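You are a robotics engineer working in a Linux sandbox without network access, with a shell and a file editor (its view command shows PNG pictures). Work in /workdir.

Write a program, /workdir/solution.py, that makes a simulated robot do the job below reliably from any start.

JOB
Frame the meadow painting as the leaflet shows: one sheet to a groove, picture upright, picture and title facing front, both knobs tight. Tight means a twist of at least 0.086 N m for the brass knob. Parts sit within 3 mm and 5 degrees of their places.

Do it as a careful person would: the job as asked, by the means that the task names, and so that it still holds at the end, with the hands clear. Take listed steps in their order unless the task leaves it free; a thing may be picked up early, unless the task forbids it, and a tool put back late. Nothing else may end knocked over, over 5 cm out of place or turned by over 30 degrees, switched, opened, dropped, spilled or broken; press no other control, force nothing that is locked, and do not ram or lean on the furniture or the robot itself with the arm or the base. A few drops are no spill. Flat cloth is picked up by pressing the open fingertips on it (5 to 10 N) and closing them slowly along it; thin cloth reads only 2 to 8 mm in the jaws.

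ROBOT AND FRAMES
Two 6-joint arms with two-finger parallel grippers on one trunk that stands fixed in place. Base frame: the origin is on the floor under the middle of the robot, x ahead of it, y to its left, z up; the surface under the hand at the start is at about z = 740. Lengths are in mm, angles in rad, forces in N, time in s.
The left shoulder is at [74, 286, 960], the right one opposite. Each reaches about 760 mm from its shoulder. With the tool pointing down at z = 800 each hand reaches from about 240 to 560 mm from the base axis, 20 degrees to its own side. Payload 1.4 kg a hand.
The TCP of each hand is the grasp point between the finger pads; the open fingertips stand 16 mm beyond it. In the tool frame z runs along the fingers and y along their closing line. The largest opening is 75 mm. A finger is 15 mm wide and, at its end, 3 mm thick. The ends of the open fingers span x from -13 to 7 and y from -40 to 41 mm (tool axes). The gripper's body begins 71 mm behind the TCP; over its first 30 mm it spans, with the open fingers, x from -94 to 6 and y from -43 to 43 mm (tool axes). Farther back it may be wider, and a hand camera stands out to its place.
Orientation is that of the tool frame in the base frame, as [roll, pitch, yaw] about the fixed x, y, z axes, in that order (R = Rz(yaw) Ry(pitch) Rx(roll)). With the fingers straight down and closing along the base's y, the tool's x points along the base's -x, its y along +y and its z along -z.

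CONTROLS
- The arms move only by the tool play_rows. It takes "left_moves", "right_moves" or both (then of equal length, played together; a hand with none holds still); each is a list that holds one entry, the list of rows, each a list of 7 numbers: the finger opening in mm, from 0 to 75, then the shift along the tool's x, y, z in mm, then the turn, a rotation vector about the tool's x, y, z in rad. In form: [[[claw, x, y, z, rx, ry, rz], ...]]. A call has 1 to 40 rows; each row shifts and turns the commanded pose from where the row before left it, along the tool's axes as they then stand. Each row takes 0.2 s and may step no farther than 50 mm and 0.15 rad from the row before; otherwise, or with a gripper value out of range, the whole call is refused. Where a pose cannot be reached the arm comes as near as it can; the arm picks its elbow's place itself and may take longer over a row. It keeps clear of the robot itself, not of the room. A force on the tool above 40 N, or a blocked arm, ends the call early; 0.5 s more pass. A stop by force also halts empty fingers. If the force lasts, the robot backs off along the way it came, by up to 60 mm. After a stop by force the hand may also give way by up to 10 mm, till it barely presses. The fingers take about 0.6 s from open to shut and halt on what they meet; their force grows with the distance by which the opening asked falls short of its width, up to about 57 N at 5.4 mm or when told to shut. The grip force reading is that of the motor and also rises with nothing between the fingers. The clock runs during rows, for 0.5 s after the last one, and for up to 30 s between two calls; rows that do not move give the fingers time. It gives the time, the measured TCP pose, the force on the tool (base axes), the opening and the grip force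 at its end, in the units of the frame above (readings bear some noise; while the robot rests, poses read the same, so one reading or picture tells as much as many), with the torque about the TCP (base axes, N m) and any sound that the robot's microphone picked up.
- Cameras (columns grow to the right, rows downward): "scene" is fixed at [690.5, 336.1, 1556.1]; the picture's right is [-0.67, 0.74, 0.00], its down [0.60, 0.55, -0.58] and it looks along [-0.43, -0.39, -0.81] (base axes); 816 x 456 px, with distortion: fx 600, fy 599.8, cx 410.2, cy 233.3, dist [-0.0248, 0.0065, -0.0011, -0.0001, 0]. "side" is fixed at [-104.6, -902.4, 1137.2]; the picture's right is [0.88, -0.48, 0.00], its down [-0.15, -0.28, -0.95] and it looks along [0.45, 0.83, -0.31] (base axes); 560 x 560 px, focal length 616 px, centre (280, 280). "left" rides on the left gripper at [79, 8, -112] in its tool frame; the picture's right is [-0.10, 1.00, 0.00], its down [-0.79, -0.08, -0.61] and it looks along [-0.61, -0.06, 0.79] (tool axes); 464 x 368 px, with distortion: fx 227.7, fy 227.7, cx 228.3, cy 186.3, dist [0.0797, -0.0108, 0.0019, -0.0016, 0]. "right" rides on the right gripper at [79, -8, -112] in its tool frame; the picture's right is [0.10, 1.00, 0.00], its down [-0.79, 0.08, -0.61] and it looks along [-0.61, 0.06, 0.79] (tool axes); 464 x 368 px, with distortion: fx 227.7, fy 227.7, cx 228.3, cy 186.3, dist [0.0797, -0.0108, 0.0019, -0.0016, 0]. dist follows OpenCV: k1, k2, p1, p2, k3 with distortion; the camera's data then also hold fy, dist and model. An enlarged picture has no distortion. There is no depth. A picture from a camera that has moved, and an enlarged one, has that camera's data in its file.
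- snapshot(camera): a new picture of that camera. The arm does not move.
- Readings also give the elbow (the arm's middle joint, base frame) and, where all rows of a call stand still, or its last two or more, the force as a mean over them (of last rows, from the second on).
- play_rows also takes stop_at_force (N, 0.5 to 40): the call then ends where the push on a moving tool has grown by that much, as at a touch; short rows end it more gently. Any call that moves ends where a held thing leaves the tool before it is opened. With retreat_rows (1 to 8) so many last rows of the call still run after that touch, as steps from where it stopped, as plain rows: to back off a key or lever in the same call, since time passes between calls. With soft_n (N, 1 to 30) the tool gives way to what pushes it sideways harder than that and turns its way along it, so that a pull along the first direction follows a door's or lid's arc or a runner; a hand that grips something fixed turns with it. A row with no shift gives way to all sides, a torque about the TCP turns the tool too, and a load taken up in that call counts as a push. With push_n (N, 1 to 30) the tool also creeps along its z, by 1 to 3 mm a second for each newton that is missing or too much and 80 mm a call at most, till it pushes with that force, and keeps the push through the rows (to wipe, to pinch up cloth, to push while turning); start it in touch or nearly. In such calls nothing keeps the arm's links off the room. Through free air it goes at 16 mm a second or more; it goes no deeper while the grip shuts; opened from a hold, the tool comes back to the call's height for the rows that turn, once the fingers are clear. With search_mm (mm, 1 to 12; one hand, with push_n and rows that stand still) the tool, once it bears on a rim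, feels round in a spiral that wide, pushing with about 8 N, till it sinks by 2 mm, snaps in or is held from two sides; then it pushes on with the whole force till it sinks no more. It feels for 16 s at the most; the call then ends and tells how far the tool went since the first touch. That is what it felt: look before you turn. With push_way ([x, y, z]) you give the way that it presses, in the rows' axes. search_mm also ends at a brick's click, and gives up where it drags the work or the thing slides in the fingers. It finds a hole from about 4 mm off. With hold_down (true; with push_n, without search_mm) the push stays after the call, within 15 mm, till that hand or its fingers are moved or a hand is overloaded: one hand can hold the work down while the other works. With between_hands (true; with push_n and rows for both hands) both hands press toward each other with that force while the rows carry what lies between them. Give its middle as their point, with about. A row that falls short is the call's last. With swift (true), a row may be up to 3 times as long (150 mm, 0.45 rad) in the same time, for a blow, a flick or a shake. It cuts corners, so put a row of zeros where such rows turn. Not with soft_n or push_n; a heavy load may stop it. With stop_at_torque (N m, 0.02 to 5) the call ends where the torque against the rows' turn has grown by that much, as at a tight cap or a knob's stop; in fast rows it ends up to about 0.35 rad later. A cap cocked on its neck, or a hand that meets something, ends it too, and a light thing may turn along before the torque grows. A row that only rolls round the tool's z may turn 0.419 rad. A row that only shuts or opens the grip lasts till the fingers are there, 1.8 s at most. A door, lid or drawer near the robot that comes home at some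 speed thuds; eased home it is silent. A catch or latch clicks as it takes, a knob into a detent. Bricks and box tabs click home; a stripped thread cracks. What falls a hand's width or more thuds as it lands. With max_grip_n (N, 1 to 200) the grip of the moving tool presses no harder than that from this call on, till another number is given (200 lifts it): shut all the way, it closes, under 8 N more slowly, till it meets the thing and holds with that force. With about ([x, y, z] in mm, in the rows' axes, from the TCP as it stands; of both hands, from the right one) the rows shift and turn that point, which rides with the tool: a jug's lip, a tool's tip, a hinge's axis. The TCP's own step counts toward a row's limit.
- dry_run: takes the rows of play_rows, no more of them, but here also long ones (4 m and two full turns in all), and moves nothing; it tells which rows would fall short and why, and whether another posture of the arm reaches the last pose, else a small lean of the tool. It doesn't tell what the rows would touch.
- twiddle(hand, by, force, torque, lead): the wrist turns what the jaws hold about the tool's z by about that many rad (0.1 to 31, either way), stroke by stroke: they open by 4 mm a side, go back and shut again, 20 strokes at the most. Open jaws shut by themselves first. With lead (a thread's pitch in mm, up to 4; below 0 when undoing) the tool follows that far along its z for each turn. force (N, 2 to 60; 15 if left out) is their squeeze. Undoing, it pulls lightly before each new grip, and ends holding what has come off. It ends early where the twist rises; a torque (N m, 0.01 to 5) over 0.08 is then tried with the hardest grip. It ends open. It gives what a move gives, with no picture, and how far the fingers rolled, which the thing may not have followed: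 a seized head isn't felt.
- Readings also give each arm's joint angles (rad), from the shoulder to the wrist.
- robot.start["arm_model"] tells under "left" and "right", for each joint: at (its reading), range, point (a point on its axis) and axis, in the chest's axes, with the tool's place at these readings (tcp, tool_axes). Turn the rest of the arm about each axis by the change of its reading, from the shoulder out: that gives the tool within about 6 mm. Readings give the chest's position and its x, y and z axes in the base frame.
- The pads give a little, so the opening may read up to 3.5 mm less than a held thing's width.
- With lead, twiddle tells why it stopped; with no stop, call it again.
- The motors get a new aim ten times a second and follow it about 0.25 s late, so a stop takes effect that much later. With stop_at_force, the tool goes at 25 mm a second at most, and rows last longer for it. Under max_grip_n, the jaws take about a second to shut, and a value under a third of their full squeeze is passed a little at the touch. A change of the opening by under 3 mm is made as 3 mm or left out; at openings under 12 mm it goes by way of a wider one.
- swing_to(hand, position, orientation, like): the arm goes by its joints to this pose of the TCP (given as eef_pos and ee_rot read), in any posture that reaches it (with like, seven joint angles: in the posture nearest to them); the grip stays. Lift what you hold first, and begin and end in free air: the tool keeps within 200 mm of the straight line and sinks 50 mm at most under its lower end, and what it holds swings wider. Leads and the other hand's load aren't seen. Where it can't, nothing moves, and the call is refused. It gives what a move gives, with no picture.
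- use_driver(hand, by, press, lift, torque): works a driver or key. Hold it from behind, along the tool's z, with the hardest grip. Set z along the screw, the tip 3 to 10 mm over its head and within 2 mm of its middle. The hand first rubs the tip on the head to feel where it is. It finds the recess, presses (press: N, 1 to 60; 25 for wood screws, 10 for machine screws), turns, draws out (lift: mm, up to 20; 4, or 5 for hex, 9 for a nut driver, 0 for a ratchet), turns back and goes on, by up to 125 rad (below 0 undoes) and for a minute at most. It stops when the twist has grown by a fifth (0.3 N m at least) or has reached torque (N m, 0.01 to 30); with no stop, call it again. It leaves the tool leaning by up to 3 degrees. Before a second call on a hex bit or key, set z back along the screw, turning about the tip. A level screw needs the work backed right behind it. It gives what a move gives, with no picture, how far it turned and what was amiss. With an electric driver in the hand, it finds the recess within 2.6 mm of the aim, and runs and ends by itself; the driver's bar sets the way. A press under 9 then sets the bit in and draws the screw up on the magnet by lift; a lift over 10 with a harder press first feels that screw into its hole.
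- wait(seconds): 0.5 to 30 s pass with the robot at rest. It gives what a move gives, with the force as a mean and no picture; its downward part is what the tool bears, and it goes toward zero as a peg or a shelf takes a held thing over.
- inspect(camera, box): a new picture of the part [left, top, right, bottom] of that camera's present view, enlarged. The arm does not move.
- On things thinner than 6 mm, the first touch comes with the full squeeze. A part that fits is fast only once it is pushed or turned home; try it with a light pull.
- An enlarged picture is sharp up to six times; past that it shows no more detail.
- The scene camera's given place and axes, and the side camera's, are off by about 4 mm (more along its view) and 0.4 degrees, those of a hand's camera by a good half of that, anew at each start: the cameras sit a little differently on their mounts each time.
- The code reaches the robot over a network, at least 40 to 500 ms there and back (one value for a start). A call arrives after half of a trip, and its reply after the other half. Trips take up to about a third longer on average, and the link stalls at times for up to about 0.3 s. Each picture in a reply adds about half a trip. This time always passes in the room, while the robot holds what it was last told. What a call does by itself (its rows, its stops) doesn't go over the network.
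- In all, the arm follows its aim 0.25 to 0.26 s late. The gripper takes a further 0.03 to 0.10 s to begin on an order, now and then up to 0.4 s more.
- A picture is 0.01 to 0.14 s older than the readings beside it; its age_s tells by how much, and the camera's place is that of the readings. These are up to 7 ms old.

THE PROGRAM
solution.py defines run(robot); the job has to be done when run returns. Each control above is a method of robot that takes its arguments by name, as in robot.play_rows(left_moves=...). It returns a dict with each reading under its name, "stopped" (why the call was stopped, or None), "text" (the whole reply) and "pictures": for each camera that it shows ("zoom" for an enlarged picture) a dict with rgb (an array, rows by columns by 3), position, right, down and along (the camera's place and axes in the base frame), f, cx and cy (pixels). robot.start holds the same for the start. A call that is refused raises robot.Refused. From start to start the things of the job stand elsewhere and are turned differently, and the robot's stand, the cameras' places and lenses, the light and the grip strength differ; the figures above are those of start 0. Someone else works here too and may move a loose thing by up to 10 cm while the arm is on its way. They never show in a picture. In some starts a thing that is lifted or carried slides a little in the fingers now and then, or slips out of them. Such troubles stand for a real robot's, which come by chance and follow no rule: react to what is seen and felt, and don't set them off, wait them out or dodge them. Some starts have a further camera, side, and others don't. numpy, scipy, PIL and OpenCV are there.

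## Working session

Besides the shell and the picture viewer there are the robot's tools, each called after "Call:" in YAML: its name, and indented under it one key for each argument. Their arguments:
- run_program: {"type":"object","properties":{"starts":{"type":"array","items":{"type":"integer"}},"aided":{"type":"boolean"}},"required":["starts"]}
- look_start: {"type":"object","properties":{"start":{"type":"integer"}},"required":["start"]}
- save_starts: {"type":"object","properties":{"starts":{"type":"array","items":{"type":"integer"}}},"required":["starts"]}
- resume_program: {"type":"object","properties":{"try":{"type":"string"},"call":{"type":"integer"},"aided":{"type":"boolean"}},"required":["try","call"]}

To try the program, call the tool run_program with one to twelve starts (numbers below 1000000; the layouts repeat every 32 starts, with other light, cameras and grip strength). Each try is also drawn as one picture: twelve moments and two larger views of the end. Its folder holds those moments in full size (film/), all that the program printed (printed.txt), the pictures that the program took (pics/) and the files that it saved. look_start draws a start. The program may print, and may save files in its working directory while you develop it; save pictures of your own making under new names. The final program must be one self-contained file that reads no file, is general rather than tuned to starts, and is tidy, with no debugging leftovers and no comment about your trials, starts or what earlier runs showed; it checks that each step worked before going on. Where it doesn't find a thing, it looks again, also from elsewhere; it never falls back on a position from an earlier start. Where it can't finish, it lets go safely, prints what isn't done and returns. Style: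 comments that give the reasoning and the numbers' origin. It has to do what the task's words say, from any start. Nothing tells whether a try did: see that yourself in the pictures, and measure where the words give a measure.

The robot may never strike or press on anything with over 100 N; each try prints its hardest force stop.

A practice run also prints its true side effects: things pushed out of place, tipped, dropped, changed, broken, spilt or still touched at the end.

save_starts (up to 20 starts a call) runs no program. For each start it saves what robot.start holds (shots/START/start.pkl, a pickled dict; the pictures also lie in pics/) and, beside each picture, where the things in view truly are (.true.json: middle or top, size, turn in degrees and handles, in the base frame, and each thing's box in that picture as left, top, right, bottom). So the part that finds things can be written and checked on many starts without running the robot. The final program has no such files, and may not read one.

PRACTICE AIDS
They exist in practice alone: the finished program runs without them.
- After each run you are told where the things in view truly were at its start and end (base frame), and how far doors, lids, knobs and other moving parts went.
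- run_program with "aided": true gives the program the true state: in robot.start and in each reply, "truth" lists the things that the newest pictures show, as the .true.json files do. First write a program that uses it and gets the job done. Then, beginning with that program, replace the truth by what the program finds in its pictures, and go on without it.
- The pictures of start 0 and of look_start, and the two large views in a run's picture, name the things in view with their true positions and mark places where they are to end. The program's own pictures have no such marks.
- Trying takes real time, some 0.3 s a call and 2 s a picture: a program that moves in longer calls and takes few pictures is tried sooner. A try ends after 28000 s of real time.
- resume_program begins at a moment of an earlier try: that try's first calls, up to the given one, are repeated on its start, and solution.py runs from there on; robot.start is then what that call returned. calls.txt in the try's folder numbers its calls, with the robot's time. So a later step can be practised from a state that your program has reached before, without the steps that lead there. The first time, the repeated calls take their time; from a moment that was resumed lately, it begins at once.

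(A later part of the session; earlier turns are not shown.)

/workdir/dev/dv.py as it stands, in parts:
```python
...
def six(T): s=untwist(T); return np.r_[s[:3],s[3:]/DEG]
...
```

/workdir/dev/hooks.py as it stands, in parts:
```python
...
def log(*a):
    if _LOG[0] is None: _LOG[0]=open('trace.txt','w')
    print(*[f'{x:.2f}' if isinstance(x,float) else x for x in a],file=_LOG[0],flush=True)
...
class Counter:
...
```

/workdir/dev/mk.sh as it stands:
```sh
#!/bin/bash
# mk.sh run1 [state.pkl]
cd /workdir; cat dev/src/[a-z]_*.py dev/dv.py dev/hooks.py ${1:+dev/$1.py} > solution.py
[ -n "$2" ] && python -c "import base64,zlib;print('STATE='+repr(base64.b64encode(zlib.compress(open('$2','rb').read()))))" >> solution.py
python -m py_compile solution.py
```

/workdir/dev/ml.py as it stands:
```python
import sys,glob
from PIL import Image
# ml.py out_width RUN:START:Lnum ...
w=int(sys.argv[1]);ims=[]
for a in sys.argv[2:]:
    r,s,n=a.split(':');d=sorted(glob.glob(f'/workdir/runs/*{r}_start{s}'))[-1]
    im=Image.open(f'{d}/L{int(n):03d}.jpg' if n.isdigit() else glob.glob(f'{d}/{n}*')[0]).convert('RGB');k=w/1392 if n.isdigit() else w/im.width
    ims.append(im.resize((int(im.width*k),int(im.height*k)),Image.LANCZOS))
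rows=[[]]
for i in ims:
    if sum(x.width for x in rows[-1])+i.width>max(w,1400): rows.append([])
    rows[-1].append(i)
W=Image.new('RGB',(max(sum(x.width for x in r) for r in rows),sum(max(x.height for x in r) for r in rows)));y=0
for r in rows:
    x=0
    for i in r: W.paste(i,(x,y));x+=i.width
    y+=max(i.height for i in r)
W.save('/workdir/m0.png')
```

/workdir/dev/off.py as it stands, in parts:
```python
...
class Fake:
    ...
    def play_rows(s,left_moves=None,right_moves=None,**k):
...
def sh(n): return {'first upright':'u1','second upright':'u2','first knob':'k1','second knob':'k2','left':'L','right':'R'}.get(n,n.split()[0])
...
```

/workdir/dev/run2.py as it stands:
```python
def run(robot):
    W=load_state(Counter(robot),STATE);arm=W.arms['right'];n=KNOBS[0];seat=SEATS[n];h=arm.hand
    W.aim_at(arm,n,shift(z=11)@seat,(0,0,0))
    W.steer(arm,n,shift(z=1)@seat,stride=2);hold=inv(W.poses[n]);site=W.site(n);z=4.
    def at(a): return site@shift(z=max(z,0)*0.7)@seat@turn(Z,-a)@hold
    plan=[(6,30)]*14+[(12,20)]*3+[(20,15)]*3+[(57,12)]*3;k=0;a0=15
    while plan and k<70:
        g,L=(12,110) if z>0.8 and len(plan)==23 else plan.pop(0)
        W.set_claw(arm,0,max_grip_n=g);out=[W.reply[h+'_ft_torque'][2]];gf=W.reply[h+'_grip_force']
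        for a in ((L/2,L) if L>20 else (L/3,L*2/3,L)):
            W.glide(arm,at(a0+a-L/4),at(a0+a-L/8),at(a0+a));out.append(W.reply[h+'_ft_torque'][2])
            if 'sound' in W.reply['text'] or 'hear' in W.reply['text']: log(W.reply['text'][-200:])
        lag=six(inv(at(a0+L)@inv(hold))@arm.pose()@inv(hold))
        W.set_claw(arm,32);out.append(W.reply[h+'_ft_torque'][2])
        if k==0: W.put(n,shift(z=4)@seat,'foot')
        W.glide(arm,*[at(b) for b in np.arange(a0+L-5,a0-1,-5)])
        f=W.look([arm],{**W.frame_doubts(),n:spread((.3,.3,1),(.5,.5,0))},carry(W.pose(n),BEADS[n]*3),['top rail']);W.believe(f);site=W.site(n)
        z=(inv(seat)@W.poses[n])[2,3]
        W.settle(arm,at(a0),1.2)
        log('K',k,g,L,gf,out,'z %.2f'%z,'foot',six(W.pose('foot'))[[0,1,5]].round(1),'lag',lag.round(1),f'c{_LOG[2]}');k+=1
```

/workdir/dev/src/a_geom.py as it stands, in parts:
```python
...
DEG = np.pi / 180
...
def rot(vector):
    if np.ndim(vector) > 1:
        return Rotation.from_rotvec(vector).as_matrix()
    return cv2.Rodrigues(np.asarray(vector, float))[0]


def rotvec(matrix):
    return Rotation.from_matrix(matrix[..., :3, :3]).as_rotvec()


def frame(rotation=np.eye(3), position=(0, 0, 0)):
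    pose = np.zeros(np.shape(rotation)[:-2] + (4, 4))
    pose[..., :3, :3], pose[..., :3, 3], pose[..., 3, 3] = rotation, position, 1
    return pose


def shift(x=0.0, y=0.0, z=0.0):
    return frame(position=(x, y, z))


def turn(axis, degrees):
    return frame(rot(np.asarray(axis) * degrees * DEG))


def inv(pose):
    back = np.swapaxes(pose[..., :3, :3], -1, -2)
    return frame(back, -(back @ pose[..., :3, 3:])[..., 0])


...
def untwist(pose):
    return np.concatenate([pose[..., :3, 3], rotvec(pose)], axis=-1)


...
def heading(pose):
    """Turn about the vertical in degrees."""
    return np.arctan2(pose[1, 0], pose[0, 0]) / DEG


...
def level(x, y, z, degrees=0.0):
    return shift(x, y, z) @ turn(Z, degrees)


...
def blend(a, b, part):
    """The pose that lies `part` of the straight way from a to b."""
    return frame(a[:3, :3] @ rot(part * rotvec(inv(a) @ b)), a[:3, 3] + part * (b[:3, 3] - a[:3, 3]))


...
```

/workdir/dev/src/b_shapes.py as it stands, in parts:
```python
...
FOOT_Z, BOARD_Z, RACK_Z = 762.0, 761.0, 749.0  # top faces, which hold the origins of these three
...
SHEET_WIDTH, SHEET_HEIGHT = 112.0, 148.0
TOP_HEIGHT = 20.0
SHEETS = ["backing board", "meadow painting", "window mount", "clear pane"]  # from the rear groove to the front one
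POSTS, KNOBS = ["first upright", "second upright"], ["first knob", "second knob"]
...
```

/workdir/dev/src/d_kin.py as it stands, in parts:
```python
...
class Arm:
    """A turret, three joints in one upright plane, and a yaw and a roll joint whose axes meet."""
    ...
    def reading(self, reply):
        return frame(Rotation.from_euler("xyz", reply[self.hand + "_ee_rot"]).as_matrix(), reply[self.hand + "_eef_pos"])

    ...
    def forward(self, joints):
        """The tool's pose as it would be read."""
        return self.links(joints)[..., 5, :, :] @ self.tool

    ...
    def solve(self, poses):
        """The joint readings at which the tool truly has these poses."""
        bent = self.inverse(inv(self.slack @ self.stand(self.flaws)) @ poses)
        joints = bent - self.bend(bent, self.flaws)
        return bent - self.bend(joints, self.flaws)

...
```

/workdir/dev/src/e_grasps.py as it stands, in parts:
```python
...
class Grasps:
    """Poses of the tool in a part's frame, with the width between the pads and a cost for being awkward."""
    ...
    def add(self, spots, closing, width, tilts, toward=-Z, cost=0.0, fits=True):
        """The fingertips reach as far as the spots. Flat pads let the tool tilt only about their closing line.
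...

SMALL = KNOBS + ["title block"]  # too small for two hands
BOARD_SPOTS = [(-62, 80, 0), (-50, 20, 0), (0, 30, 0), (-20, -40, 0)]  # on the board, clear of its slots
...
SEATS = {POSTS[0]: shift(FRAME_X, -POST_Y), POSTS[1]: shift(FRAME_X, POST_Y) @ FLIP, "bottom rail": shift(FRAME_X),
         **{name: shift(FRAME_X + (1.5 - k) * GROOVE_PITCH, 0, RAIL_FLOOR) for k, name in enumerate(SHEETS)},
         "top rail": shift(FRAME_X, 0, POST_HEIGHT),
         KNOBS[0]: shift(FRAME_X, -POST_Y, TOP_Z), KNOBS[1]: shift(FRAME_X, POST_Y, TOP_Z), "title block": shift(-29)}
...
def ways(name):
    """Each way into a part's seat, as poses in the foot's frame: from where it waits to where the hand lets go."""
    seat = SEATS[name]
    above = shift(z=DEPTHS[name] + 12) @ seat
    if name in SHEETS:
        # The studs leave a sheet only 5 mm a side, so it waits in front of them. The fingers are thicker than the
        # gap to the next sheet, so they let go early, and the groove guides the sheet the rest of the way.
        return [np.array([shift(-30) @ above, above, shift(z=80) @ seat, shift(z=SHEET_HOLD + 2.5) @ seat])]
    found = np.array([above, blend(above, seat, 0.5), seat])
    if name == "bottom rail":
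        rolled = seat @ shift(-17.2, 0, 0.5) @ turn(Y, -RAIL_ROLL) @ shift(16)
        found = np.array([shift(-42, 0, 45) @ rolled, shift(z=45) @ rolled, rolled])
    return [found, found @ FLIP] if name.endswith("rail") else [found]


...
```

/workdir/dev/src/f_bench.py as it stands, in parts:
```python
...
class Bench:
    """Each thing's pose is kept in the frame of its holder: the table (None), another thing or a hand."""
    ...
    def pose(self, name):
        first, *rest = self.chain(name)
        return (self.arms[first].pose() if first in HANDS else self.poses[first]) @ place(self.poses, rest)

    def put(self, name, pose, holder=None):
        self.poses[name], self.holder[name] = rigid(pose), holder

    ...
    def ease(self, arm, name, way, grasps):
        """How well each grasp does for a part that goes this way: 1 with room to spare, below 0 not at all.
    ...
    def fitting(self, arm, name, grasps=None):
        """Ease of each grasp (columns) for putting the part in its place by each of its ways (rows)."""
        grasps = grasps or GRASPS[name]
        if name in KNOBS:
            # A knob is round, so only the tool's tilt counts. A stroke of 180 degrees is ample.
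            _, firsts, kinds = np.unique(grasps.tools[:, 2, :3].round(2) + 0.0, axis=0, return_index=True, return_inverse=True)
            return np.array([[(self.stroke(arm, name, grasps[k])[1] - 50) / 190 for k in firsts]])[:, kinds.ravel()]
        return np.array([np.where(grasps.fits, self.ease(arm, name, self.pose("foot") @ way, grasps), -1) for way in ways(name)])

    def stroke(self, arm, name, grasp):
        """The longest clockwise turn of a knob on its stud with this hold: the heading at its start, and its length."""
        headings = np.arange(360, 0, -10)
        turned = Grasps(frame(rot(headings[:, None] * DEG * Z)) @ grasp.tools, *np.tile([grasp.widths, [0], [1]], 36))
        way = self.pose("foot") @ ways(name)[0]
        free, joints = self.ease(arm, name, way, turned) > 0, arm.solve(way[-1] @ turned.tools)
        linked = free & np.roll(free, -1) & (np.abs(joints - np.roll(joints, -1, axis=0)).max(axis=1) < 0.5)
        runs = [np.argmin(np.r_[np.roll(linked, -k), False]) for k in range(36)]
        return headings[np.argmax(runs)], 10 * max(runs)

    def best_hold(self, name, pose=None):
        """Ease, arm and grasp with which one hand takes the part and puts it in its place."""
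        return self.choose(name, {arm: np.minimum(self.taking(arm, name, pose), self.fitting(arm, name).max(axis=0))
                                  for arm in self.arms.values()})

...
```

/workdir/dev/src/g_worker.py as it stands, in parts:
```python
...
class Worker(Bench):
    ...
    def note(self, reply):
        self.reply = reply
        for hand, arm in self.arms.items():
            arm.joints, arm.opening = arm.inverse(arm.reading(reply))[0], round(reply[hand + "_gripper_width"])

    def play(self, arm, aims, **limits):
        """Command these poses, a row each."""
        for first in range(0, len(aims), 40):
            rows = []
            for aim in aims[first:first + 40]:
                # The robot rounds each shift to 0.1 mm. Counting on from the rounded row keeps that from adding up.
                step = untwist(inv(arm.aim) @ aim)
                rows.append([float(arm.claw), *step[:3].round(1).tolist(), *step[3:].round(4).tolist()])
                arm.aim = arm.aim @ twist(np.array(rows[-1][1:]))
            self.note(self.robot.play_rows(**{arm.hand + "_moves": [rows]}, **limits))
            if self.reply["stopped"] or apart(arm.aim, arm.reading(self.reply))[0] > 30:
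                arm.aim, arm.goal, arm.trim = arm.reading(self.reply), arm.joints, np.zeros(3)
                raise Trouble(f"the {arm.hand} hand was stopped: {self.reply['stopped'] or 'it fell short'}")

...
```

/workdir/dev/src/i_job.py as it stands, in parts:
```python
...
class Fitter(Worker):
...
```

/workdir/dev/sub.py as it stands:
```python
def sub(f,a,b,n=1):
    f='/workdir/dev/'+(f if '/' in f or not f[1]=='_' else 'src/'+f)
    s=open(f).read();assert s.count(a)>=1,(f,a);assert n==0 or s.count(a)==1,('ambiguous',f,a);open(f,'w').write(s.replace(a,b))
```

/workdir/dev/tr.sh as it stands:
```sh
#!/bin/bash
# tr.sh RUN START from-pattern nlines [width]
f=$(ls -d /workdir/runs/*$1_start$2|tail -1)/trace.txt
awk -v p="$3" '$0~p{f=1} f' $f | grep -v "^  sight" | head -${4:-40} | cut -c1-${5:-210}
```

```bash
cd /workdir && grep -v "^  L\|settle" runs/020_start1/trace.txt | cut -c1-170; grep settle runs/020_start1/trace.txt | tail -3
```

```text
K 0 12 110 13.50 [-0.02, 0.02, 0.08, 0.0] z 4.02 foot [465.6 -33.3  -6.7] lag [ 0.5  0.6  2.2 -0.   0.   0.2] c434
K 1 12 110 13.60 [0.01, 0.05, 0.02, 0.02] z 4.07 foot [465.  -33.9  -6.9] lag [ 0.6 -0.5 -1.1 -0.2  0.2  0.3] c441
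K 2 12 110 13.90 [-0.05, 0.09, 0.08, 0.01] z 3.68 foot [465.3 -33.6  -7.3] lag [ 0.7 -1.3 -2.1 -0.2  0.4  0.5] c448
K 3 12 110 13.20 [0.01, 0.04, 0.06, 0.01] z 3.47 foot [465.3 -33.6  -7.3] lag [ 0.2 -0.3 -1.1 -0.1  0.1  0.7] c455
K 4 12 110 13.50 [-0.04, 0.03, 0.05, 0.04] z 3.17 foot [465.1 -33.7  -7.1] lag [0.2 1.6 0.6 0.4 0.4 0.3] c462
K 5 12 110 14.20 [-0.01, 0.07, 0.02, 0.04] z 2.85 foot [465.2 -33.8  -6.9] lag [ 1.   0.6 -0.7  0.   0.5  0.4] c469
K 6 12 110 13.80 [0.0, 0.09, 0.05, 0.01] z 2.57 foot [465.  -33.6  -6.8] lag [ 0.7  0.4 -0.4  0.3  0.5  0.5] c478
K 7 12 110 13.90 [-0.01, 0.05, 0.0, 0.01] z 2.29 foot [465.1 -33.4  -7.1] lag [ 0.8 -0.8 -0.5 -0.1  0.4  0.4] c485
K 8 12 110 13.70 [0.0, 0.05, 0.04, 0.0] z 2.30 foot [465.  -34.1  -6.9] lag [ 1.   1.5 -0.9  0.1  0.3  0.4] c493
K 9 12 110 13.30 [0.0, 0.05, 0.05, -0.03] z 1.96 foot [464.9 -33.8  -6.8] lag [0.4 1.7 0.5 0.2 0.6 0.6] c500
K 10 12 110 13.60 [0.02, 0.06, 0.05, 0.03] z 1.83 foot [464.8 -33.5  -6.8] lag [0.4 1.  0.5 0.5 0.5 0.4] c507
K 11 12 110 14.00 [0.0, 0.07, 0.05, 0.05] z 1.53 foot [465.  -33.8  -6.7] lag [ 0.7  2.4 -0.1  0.4  0.4  0.6] c514
K 12 12 110 13.80 [0.01, 0.08, 0.13, -0.01] z 1.39 foot [465.8 -34.   -7.2] lag [ 0.7  1.3 -0.1  0.3  0.7  0.7] c521
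K 13 12 110 13.30 [0.03, 0.04, 0.07, 0.01] z 1.10 foot [465.7 -34.   -7.2] lag [0.7 1.8 0.2 0.5 0.8 0.5] c529
K 14 12 110 13.60 [0.01, 0.07, 0.1, 0.02] z 0.92 foot [465.6 -34.   -7. ] lag [ 0.9  0.3 -0.   0.6  0.9  0.5] c537
K 15 12 110 13.30 [0.0, 0.05, 0.05, 0.04] z 0.61 foot [465.6 -33.8  -7.4] lag [1.2 2.1 0.5 0.5 1.2 0.7] c545
K 16 6 30 5.30 [0.01, 0.08, 0.05, 0.03] z 0.43 foot [465.8 -34.5  -6.9] lag [-0.2  1.3  1.   1.6  0.1  0.5] c552
K 17 6 30 6.40 [0.03, 0.06, 0.08, -0.02] z 0.41 foot [465.7 -33.8  -7. ] lag [-1.   0.9  1.   1.2  0.   0.5] c559
K 18 6 30 6.60 [-0.04, 0.06, 0.07, 0.02] z 0.43 foot [466.  -34.1  -7.1] lag [0.2 1.3 0.4 1.6 0.2 0.6] c566
K 19 6 30 6.10 [0.01, 0.04, 0.05, 0.01] z 0.29 foot [466.1 -34.3  -7.1] lag [-0.3  1.1  1.3  1.7  0.1  0.5] c574
K 20 6 30 6.00 [-0.01, 0.1, 0.07, 0.02] z 0.29 foot [465.3 -34.7  -7. ] lag [1.3 1.5 1.3 2.  0.4 0.5] c585
K 21 6 30 6.00 [-0.02, 0.08, 0.06, -0.01] z 0.50 foot [465.7 -34.7  -6.3] lag [-0.5  0.5  1.2  2.4  0.3  0.7] c594
K 22 6 30 6.20 [0.03, 0.08, 0.09, 0.01] z 0.25 foot [465.9 -35.6  -6.1] lag [-0.6  2.3  0.7  2.2  0.2  0.6] c605
K 23 6 30 6.10 [0.0, 0.06, 0.06, 0.0] z 0.09 foot [463.4 -35.9  -6.7] lag [ 0.8 -0.9  1.1  3.2  0.5  1.1] c613
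K 24 6 30 6.60 [-0.01, 0.04, 0.05, 0.03] z 0.43 foot [461.3 -35.8  -7.5] lag [ 2.   0.8  1.1  3.4 -0.1  0.8] c620
K 25 6 30 6.20 [0.01, 0.06, 0.07, 0.06] z 0.10 foot [466.  -34.6  -6.3] lag [ 1.2  1.   0.7  3.5 -0.1  0.9] c630
K 26 6 30 3.80 [0.0, -0.01, 0.07, -0.01] z -0.41 foot [466.5 -34.   -6. ] lag [-0.9  3.1  1.2  1.6 -0.1  0.5] c638
  STOP stopped in row 4 (right hand): the held thing left the tool; the commanded pose is now the measured one
  settle 1.20 [ 0.5  0.8 -0.1] trim [-1.4 -6.  -8.2] c620
  settle 1.20 [-0.5  0.3 -0.1] trim [ 4.2  3.  -3.2] c630
  settle 1.20 [-0.3 -0.9 -0.4] trim [ 4.5  0.9 -3.4] c638
```

```bash
cd /workdir && python - <<'E'
exec(open('/workdir/dev/off.py').read())
J=pickle.load(open('runs/020_start1/jd.pkl','rb'));a=Arm(pickle.load(open('shots/1/start.pkl','rb')),'right')
for i,(h,q,r,f,t) in enumerate(J):
    A,B=a.forward(q),a.forward(r)
    if abs(heading(A)+100)<8 and (i%9==0 or i>140 and i%3==0): print(i,'%4.0f'%heading(A),A[:3,3].round(1),(B[:3,3]-A[:3,3]).round(1),(rotvec(B@inv(A))/DEG).round(1),((r-q)/DEG).round(1),f)
E
python dev/ml.py 930 020:1:17 020:1:22 020:1:25 020:1:27
```

```text
9 -100 [ 471.3 -106.3  956.2] [-4.   0.3  1.6] [-0.3 -0.   0.4] [ 0.3 -0.7  0.7  0.2  0.2 -0.2] [0.2, 0.0, 0.4]
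27 -101 [ 470.9 -107.   956. ] [-5.1  0.   1. ] [ 0.1 -0.5  0.2] [ 0.3 -1.7  2.5 -1.3  0.1  0.1] [-2.0, 0.6, 0.0]
45 -100 [ 471.8 -107.1  955.1] [-5.5  0.9  1.7] [ 0.2 -0.6  0.2] [ 0.4 -1.9  2.6 -1.4  0.1  0.1] [-6.9, -1.5, -3.2]
54 -101 [ 471.4 -106.8  955.1] [-4.   0.8  1.2] [ 0.4 -0.4  0.4] [ 0.2 -1.4  2.  -1.1 -0.3 -0.1] [0.4, 0.4, 0.6]
72 -100 [ 472.4 -106.8  955. ] [-5.3 -0.1  1.4] [ 0.3 -0.8  0.2] [ 0.2 -2.2  3.1 -1.8  0.  -0. ] [-1.6, -0.4, -0.7]
90 -101 [ 473.  -107.6  954.7] [-4.1 -0.3  2.2] [ 0.3 -1.2 -0.1] [ 0.2 -2.4  3.3 -2.3  0.2  0.3] [0.8, -0.4, 1.2]
99 -100 [ 472.6 -108.4  953.7] [-5.4  1.1  2.7] [ 0.7 -0.9  0.4] [ 0.2 -2.3  3.1 -1.9 -0.4 -0. ] [0.9, 0.6, 1.3]
117 -101 [ 472.1 -106.8  953.5] [-3.8  0.6  2.7] [ 1.  -1.6  0.2] [ 0.1 -2.8  4.1 -3.2 -0.4  0. ] [-0.3, 0.1, 1.0]
135 -101 [ 472.6 -108.5  952.2] [-4.3  2.5  3.8] [ 1.  -1.8  0.3] [ 0.4 -2.9  4.  -3.2 -0.3  0.1] [-8.4, -3.0, -1.7]
141 -101 [ 468.2 -109.1  950.2] [-2.4  2.   5.9] [ 1.5 -1.4  0.4] [-0.  -2.2  2.5 -2.1 -1.  -0.2] [0.0, 0.2, 1.2]
147 -100 [ 470.6 -108.1  950.5] [-4.5  0.2  5.1] [ 0.9 -1.8 -0. ] [ 0.2 -3.1  4.  -2.9 -0.1  0.2] [-2.8, -0.6, -0.6]
153 -100 [ 471.8 -107.4  950.6] [-1.9  3.5  5.5] [ 1.6 -2.   0.4] [ 0.2 -2.7  3.5 -3.3 -0.9  0. ] [1.4, 0.7, 1.0]
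156 -100 [ 469.  -112.5  949.2] [0.5 7.2 7.1] [ 2.1 -2.5  0.4] [ 0.4 -2.5  2.9 -3.7 -1.1  0.4] [1.5, 2.3, 3.1]
159 -100 [ 467.3 -114.8  947.9] [-1.6  5.5  8.2] [ 2.  -2.2  0.5] [ 0.3 -2.7  2.9 -3.  -1.1  0.1] [-2.3, -0.4, 1.4]
165 -100 [ 461.7 -114.2  947.2] [2.3 5.4 9. ] [ 2.4 -2.9  1. ] [ 0.  -2.3  2.2 -3.1 -1.5 -0.6] [0.8, 0.1, 2.6]
171 -101 [ 459.5 -114.3  947.6] [1.2 5.1 8.3] [ 2.  -2.5  0.8] [ 0.2 -2.2  2.  -2.7 -1.1 -0.3] [1.7, 0.5, 2.4]
177 -100 [ 465.4 -112.9  947.2] [-3.1 -0.1  5.2] [ 1.  -1.7  0.1] [-0.  -2.7  3.2 -2.4 -0.4 -0.1] [-8.2, -0.7, -0.7]
```

View /workdir/m0.png

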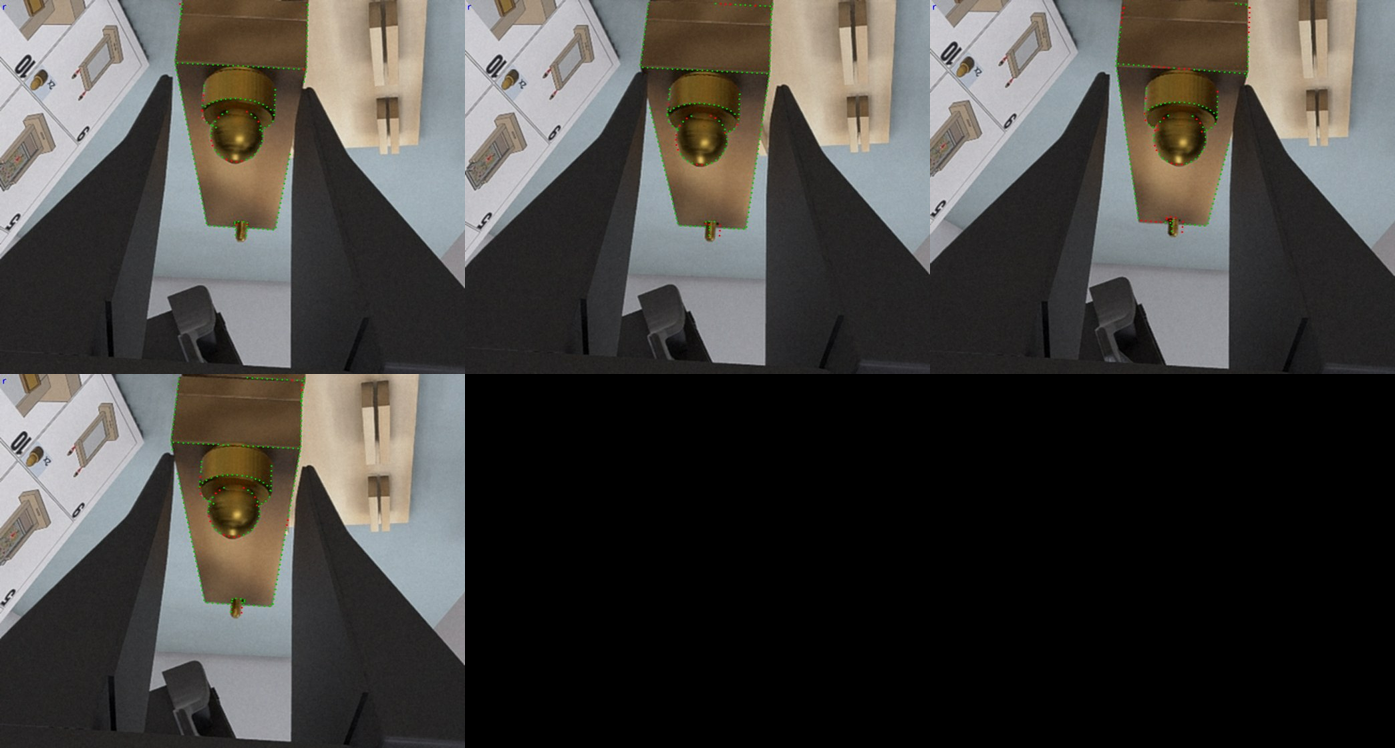

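```bash
cd /workdir && cat > dev/run3.py <<'E'
def run(robot):
    W=Fitter(Counter(robot));arm=W.arms['right'];h='right'
    def rd(): return arm.reading(W.reply)
    def rows(r): W.note(robot.play_rows(right_moves=[[[75.,*x] for x in r]]))
    def wig(): rows([[0,0,0,0,0,-.05]]*2+[[0,0,0,0,0,.05]]*2)
    rows([[0,0,20,0,0,0]]*2);wig();A=rd()
    for v in (.00006,.00013,-.00024,.0006,-.0009,.0013,-.0007):
        for _ in range(6): rows([[0,0,0,0,0,v]]*40)
        wig();log('tiny',str(v),'%.6f'%(untwist(inv(A)@rd())[5]/240));A=rd()
    for r in ([.05,.04,.1],[.0523,.0417,.0931]):
        for _ in range(6): rows([[0,0,0,*r],[0,0,0,*(-np.array(r))]]*20)
        wig();log('pair',r,six(inv(A)@rd()));A=rd()
E
dev/mk.sh run3
```

```text
(no output)
```

Call:
run_program:
  starts: [1]
  aided: true

```text
start 1: the program ran to its end; ended at 494 s after 65 calls; force stops 0; side effects: none; picture: runs/021_start1/film.png
truly, at the start (base frame, mm): frame foot middle [458.0, -36.0, 751.0], turned -96.0 degrees; frame upright middle [498.0, -205.0, 845.0], turned -90.0 degrees; frame upright middle [498.0, -275.0, 845.0], turned -90.0 degrees; bottom rail middle [282.0, -385.0, 755.0], turned 98.0 degrees; top rail middle [378.0, -338.0, 771.0], turned -90.0 degrees; title block middle [287.0, -208.0, 752.0], turned -102.0 degrees; clear pane middle [381.0, 292.0, 823.0], turned -83.0 degrees; window mount middle [395.0, 152.0, 823.0], turned -83.0 degrees; meadow painting middle [482.0, 305.0, 823.0], turned -83.0 degrees; backing board middle [500.0, 166.0, 823.0], turned -83.0 degrees; brass knob middle [374.0, -188.0, 772.0], turned -90.0 degrees; brass knob middle [374.0, -233.0, 772.0], turned -90.0 degrees; sheet rack middle [438.0, 228.0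, 755.0], turned -83.0 degrees; frame parts board middle [436.0, -293.0, 750.0], turned -90.0 degrees; frame leaflet middle [691.0, -11.0, 873.0], turned -90.0 degrees
truly, at the end (base frame, mm): frame foot middle [458.0, -36.0, 751.0], turned -96.0 degrees; frame upright middle [498.0, -205.0, 845.0], turned -90.0 degrees; frame upright middle [498.0, -275.0, 845.0], turned -90.0 degrees; bottom rail middle [282.0, -385.0, 755.0], turned 98.0 degrees; top rail middle [378.0, -338.0, 771.0], turned -90.0 degrees; title block middle [287.0, -208.0, 752.0], turned -102.0 degrees; clear pane middle [381.0, 292.0, 823.0], turned -83.0 degrees; window mount middle [395.0, 152.0, 823.0], turned -83.0 degrees; meadow painting middle [482.0, 305.0, 823.0], turned -83.0 degrees; backing board middle [500.0, 166.0, 823.0], turned -83.0 degrees; brass knob middle [374.0, -188.0, 772.0], turned -90.0 degrees; brass knob middle [374.0, -233.0, 772.0], turned -90.0 degrees; sheet rack middle [438.0, 228.0, 755.0], turned -83.0 degrees; frame parts board middle [436.0, -293.0, 750.0], turned -90.0 degrees; frame leaflet middle [691.0, -11.0, 873.0], turned -90.0 degrees
```

```bash
cd /workdir && dev/tr.sh 021 1 . 60 230
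```

```text
tiny 6e-05 -0.000008
tiny 0.00013 0.000176
tiny -0.00024 -0.000184
tiny 0.0006 0.000526
tiny -0.0009 -0.000871
tiny 0.0013 0.001222
tiny -0.0007 -0.000692
pair [0.05, 0.04, 0.1] [-0.3  -0.09 -0.2   0.11 -0.28  0.12]
pair [0.0523, 0.0417, 0.0931] [ 0.63  0.79  0.69 -0.23  0.23 -0.12]
```

```bash
cd /workdir && cat > /tmp/e.py <<'E'
exec(open('/workdir/dev/sub.py').read())
sub('g_worker.py','''                # The robot rounds each shift to 0.1 mm. Counting on from the rounded row keeps that from adding up.
''','''                # The robot rounds a row to 0.1 mm and 0.01 degrees; counting on from that keeps it from adding up.
''')
sub('g_worker.py','*step[3:].round(4).tolist()','*((step[3:] / DEG).round(2) * DEG).tolist()')
sub('run2.py','shift(z=max(z,0)*0.7)','shift(z=max(z*0.8,1.5))')
sub('run2.py',"plan=[(6,30)]*14+[(12,20)]*3+[(20,15)]*3+[(57,12)]*3","plan=[(6,40)]*14+[(12,20)]*3+[(20,15)]*3+[(57,12)]*3")
sub('run2.py',"z>0.8","z>0.6")
E
python /tmp/e.py; dev/mk.sh run2 runs/015_start1/state_423.pkl
```

```text
(no output)
```

Call:
resume_program:
  try: "015_start1"
  call: 423
  aided: true

```text
start 1: the program ran to its end; ended at 1551 s after 291 calls; force stops 0; side effects: frame head is still touched; picture: runs/022_start1/film.png
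truly, at the start (base frame, mm): frame foot middle [458.0, -36.0, 751.0], turned -96.0 degrees; frame upright middle [498.0, -205.0, 845.0], turned -90.0 degrees; frame upright middle [498.0, -275.0, 845.0], turned -90.0 degrees; bottom rail middle [282.0, -385.0, 755.0], turned 98.0 degrees; top rail middle [378.0, -338.0, 771.0], turned -90.0 degrees; title block middle [287.0, -208.0, 752.0], turned -102.0 degrees; clear pane middle [381.0, 292.0, 823.0], turned -83.0 degrees; window mount middle [395.0, 152.0, 823.0], turned -83.0 degrees; meadow painting middle [482.0, 305.0, 823.0], turned -83.0 degrees; backing board middle [500.0, 166.0, 823.0], turned -83.0 degrees; brass knob middle [374.0, -188.0, 772.0], turned -90.0 degrees; brass knob middle [374.0, -233.0, 772.0], turned -90.0 degrees; sheet rack middle [438.0, 228.0, 755.0], turned -83.0 degrees; frame parts board middle [436.0, -293.0, 750.0], turned -90.0 degrees; frame leaflet middle [691.0, -11.0, 873.0], turned -90.0 degrees
truly, at the end (base frame, mm): frame foot middle [458.0, -36.0, 751.0], turned -97.0 degrees; frame upright middle [465.0, -99.0, 847.0], turned -98.0 degrees; frame upright middle [480.0, 22.0, 846.0], turned 83.0 degrees; bottom rail middle [472.0, -38.0, 767.0], turned -97.0 degrees; top rail middle [472.0, -38.0, 929.0], turned 83.0 degrees; title block middle [287.0, -208.0, 752.0], turned -102.0 degrees; clear pane middle [463.0, -36.0, 850.0], turned -97.0 degrees; window mount middle [469.0, -37.0, 850.0], turned -97.0 degrees; meadow painting middle [476.0, -38.0, 850.0], turned -96.0 degrees; backing board middle [482.0, -39.0, 850.0], turned -96.0 degrees; brass knob middle [465.0, -102.0, 950.0], turned -121.0 degrees; brass knob middle [374.0, -233.0, 772.0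], turned -90.0 degrees; frame leaflet middle [691.0, -11.0, 873.0], turned -90.0 degrees; frame parts board middle [436.0, -293.0, 750.0], turned -90.0 degrees; sheet rack middle [437.0, 228.0, 755.0], turned -83.0 degrees
```

```bash
cd /workdir && grep -v "^  L\|settle" runs/022_start1/trace.txt | cut -c1-170|tail -n +13; grep settle runs/022_start1/trace.txt | tail -3
```

```text
K 12 12 110 13.60 [0.0, 0.09, 0.0, 0.02] z 1.36 foot [465.5 -34.4  -7.2] lag [ 0.1 -0.9  0.  -0.2  0.2  0.4] c522
K 13 12 110 13.60 [0.03, 0.03, 0.08, 0.02] z 0.77 foot [465.5 -33.7  -7.4] lag [-0.1 -0.1 -0.4 -0.5  0.3  0.6] c529
K 14 12 110 13.80 [-0.01, 0.05, 0.09, 0.03] z 0.98 foot [464.7 -34.7  -6.9] lag [ 0.5 -0.4 -0.8 -0.5  0.2  0.5] c536
K 15 12 110 13.50 [-0.01, 0.05, 0.08, 0.02] z 0.42 foot [464.9 -34.   -6.8] lag [ 0.5  0.6 -0.7 -0.2  0.3  0.4] c543
K 16 6 40 6.30 [0.01, 0.08, 0.09, 0.06] z 0.16 foot [465.3 -33.7  -7.3] lag [ 0.2  1.4 -0.4  0.1  0.3  0.7] c550
K 17 6 40 6.90 [0.0, 0.02, 0.0, -0.01] z 0.05 foot [465.3 -33.6  -7.4] lag [ 0.5  2.  -0.4  0.2  0.3  0.5] c557
K 18 6 40 6.60 [0.0, 0.09, 0.04, 0.01] z 0.12 foot [465.5 -33.8  -7.4] lag [-0.4  1.2 -0.1  0.1  0.1  0.4] c564
K 19 6 40 4.90 [-0.01, 0.09, 0.05, 0.01] z 0.11 foot [465.6 -33.8  -7.2] lag [0.3 1.  0.  0.3 0.3 0.2] c571
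K 20 6 40 7.20 [0.01, 0.04, 0.09, 0.03] z 0.07 foot [465.3 -33.9  -7.2] lag [0.6 1.2 0.4 0.3 0.4 0.3] c578
K 21 6 40 6.60 [0.0, 0.02, 0.09, -0.01] z 0.02 foot [465.6 -34.   -7.4] lag [ 0.   1.8 -0.4  0.3  0.2  0.3] c585
K 22 6 40 5.00 [0.02, 0.07, 0.05, 0.06] z -0.10 foot [465.5 -33.8  -7.4] lag [ 0.3  1.5 -0.3  0.2  0.2  0.6] c592
K 23 6 40 4.50 [-0.04, 0.07, 0.07, 0.05] z -0.14 foot [465.5 -34.   -7.4] lag [ 0.1  1.  -0.9  0.2  0.2  0.5] c599
K 24 6 40 6.70 [0.0, 0.05, 0.04, 0.05] z -0.19 foot [465.6 -33.9  -7.4] lag [ 0.   2.2 -0.5  0.1  0.3  0.8] c606
K 25 6 40 6.40 [0.01, 0.06, 0.08, -0.01] z -0.17 foot [465.1 -34.3  -6.7] lag [-0.5  1.1 -0.8  0.   0.2  0.5] c613
K 26 6 40 9.20 [-0.03, 0.11, 0.1, 0.01] z -0.13 foot [465.  -34.1  -6.7] lag [ 0.1  1.1 -0.3  0.1  0.1  0.5] c620
K 27 6 40 8.60 [0.01, 0.06, 0.12, 0.05] z -0.13 foot [465.1 -34.5  -6.8] lag [ 0.3  1.2 -0.4  0.3  0.3  0.7] c627
K 28 6 40 6.40 [0.01, 0.1, 0.12, 0.07] z -0.11 foot [465.2 -33.9  -6.7] lag [-0.5  1.9 -0.3  0.3 -0.   0.6] c634
K 29 6 40 5.10 [0.01, 0.12, 0.11, 0.05] z -0.12 foot [464.8 -34.1  -6.7] lag [ 0.1  1.4 -0.5 -0.1  0.4  0.9] c641
K 30 12 20 13.00 [0.02, 0.11, 0.1, 0.11, 0.03] z -0.08 foot [465.1 -34.4  -6.8] lag [ 0.2  1.6 -0.4  0.4  0.2  0.9] c649
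K 31 12 20 13.50 [0.0, 0.08, 0.06, 0.11, 0.06] z -0.06 foot [464.7 -34.3  -6.7] lag [-0.1  2.2 -0.4  0.4  0.3  1.2] c657
K 32 12 20 13.50 [0.02, 0.08, 0.08, 0.17, 0.08] z -0.07 foot [464.8 -34.3  -6.7] lag [ 0.4  2.1 -0.8  0.5  0.1  1. ] c666
K 33 20 15 16.30 [0.03, 0.13, 0.08, -0.01, -0.01] z -0.09 foot [465.1 -34.6  -6.9] lag [ 1.5  2.  -0.3  0.5  0.1  0.5] c674
K 34 20 15 16.80 [-0.08, 0.08, 0.05, 0.15, 0.03] z -0.01 foot [465.5 -34.3  -6.9] lag [-0.7  2.  -0.5  0.5  0.2  0.9] c682
K 35 20 15 16.10 [0.02, 0.11, 0.0, 0.15, -0.01] z 0.02 foot [465.  -34.1  -6.9] lag [-0.8  2.  -0.4  0.3  0.   0.6] c690
K 36 57 12 54.20 [-0.02, 0.27, 0.2, 0.17, 0.05] z 0.02 foot [464.7 -34.1  -6.9] lag [-0.   1.8 -0.3  0.3  0.1  1.3] c698
K 37 57 12 54.00 [-0.06, 0.25, 0.27, 0.38, 0.06] z -0.00 foot [464.7 -34.3  -6.8] lag [-0.4  1.3  0.1  0.1 -0.3  2.2] c706
K 38 57 12 54.10 [-0.05, 0.21, 0.27, 0.36, 0.04] z -0.01 foot [464.7 -33.9  -7. ] lag [ 0.1  1.3 -0.3  0.5 -0.1  2.4] c714
  settle 1.20 [-1.   0.4  0.7] trim [ 4.8 -0.4 -2.1] c698
  settle 1.20 [-0.5  0.2  0.5] trim [ 4.8 -0.4 -2.1] c706
  settle 1.20 [0.1 1.  1.2] trim [ 4.8 -0.4 -2.1] c714
```

```bash
cd /workdir
cat > /tmp/e.py <<'E'
exec(open('/workdir/dev/sub.py').read())
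s=open('/workdir/dev/src/f_bench.py').read()
a=s.index("        if name in KNOBS:\n            # A knob is round");b=s.index("    def best_hold")
s=s[:a]+'''        return np.array([np.where(grasps.fits, self.ease(arm, name, self.pose("foot") @ way, grasps), -1) for way in ways(name)])

    def stroke(self, name):
        """The longest clockwise turn of a knob on its stud: its length in degrees, the arm, the grasp at its start."""
        best, seat = (0, None, None), self.pose("foot") @ SEATS[name]
        for arm, hold in itertools.product(self.arms.values(), STROKE_HOLDS):
            turned = Grasps(frame(rot(np.arange(0, -360, -10)[:, None] * DEG * Z)) @ hold.tools, *np.tile([hold.widths, [0], [1]], 36))
            free = self.ease(arm, name, [shift(z=THREAD) @ seat, shift(z=1.5) @ seat], turned) > 0.3
            joints = arm.solve(seat @ turned.tools)
            linked = free & np.roll(free, -1) & (np.abs(joints - np.roll(joints, -1, axis=0)).max(axis=1) < 0.5)
            runs = [np.argmin(np.r_[np.roll(linked, -k), False]) for k in range(36)]
            # The holds come with the most upright first; past half a turn, a longer stroke is no reason to lean more.
            best = max(best, (min(10 * max(runs), 180), arm, turned[np.argmax(runs)]), key=lambda plan: plan[0])
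        return best

'''+s[b:]
open('/workdir/dev/src/f_bench.py','w').write(s)
sub('e_grasps.py','''SMALL = KNOBS''','''STROKE_HOLDS = [Grasps().add([(0, 0, 2)], X, 18, [tilt])[0] for tilt in sorted(range(-40, 41, 10), key=abs)]
SMALL = KNOBS''')
sub('e_grasps.py','''    found = np.array([above, blend(above, seat, 0.5), seat])
''','''    if name in KNOBS:
        return [np.array([above, shift(z=THREAD) @ seat]) @ turn(Z, angle) for angle in range(0, 360, 40)]
    found = np.array([above, blend(above, seat, 0.5), seat])
''')
sub('b_shapes.py','TOP_HEIGHT = 20.0','TOP_HEIGHT = 20.0\nTHREAD, PITCH = 4.6, 0.8  # a knob slides down its stud to this height; from there on it is screwed')
E
python /tmp/e.py; cat > dev/t17.py <<'E'
exec(open('/workdir/dev/off.py').read())
st=pickle.load(open('shots/1/start.pkl','rb'))
def table(x,y,h):
    B=Bench(st);B.put('foot',level(x,y,FOOT_Z,h));B.put('leaflet',level(620,0,740));out=[]
    for n in SEATS:
        if n not in('meadow painting','window mount'):
            e=[B.fitting(a,n).max(axis=0) for a in B.arms.values()]
            out.append('%s %3d/%3d'%(sh(n)[:3],*[(v>0.45).sum() for v in e]))
        B.put(n,SEATS[n],'foot')
    return ' '.join(out)+' str '+str([B.stroke(n)[0] for n in KNOBS])
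for x,y,h in [(400,0,0),(415,0,0),(430,0,0),(450,0,0),(480,0,0),(430,-80,0),(430,80,0),(430,0,-15),(430,0,15),(400,-80,-15),(400,-80,15)]:
    t=time.time();print(x,y,h,table(x,y,h),'%.1fs'%(time.time()-t))
E
python dev/t17.py
```

```text
400 0 0 u1  28/ 37 u2  36/ 16 bot   6/  6 bac  18/ 18 cle  20/ 20 top  50/ 50 k1  63/135 k2 135/ 54 tit   0/  0 str [np.int64(150), np.int64(150)] 1.4s
415 0 0 u1  26/ 36 u2  36/ 14 bot   6/  6 bac  15/ 15 cle  18/ 19 top  48/ 48 k1  54/126 k2 126/ 45 tit   3/  3 str [np.int64(150), np.int64(150)] 1.2s
430 0 0 u1  26/ 36 u2  36/ 14 bot   6/  6 bac  15/ 15 cle  15/ 15 top  46/ 46 k1  45/ 90 k2  90/ 36 tit   3/  3 str [np.int64(140), np.int64(140)] 1.2s
450 0 0 u1  26/ 37 u2  37/ 14 bot   6/  6 bac  12/ 12 cle  14/ 14 top  46/ 46 k1  36/ 81 k2  81/ 36 tit   3/  3 str [np.int64(140), np.int64(140)] 1.1s
480 0 0 u1  24/ 35 u2  35/ 12 bot   6/  6 bac   9/  9 cle  11/ 11 top  36/ 36 k1  18/ 81 k2  81/ 18 tit   3/  3 str [np.int64(130), np.int64(130)] 0.9s
430 -80 0 u1  23/ 41 u2  27/ 17 bot   6/  6 bac  13/ 16 cle  15/ 18 top  30/ 92 k1  18/144 k2  72/ 81 tit   3/  3 str [np.int64(150), np.int64(130)] 1.2s
430 80 0 u1  28/ 27 u2  41/ 11 bot   6/  6 bac  16/ 13 cle  18/ 15 top  92/ 32 k1  90/ 72 k2 144/ 18 tit   3/  3 str [np.int64(130), np.int64(150)] 1.2s
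430 0 -15 u1  31/ 28 u2  39/ 12 bot   6/  6 bac   3/ 20 cle   5/ 21 top  70/ 46 k1  54/126 k2  99/ 36 tit   3/  7 str [np.int64(140), np.int64(140)] 1.2s
430 0 15 u1  23/ 39 u2  28/ 14 bot   6/  6 bac  20/  3 cle  21/  5 top  46/ 70 k1  36/ 99 k2 117/ 54 tit   7/  3 str [np.int64(140), np.int64(140)] 1.2s
400 -80 -15 u1  24/ 30 u2  36/ 17 bot   6/  6 bac   6/ 24 cle  11/ 26 top  46/ 58 k1  18/162 k2  81/ 81 tit   1/  2 str [180, np.int64(140)] 1.3s
400 -80 15 u1  24/ 41 u2  36/ 20 bot   6/  6 bac  19/  1 cle  20/  2 top  42/106 k1  18/144 k2 108/126 tit   3/  1 str [np.int64(160), np.int64(150)] 1.4s
```

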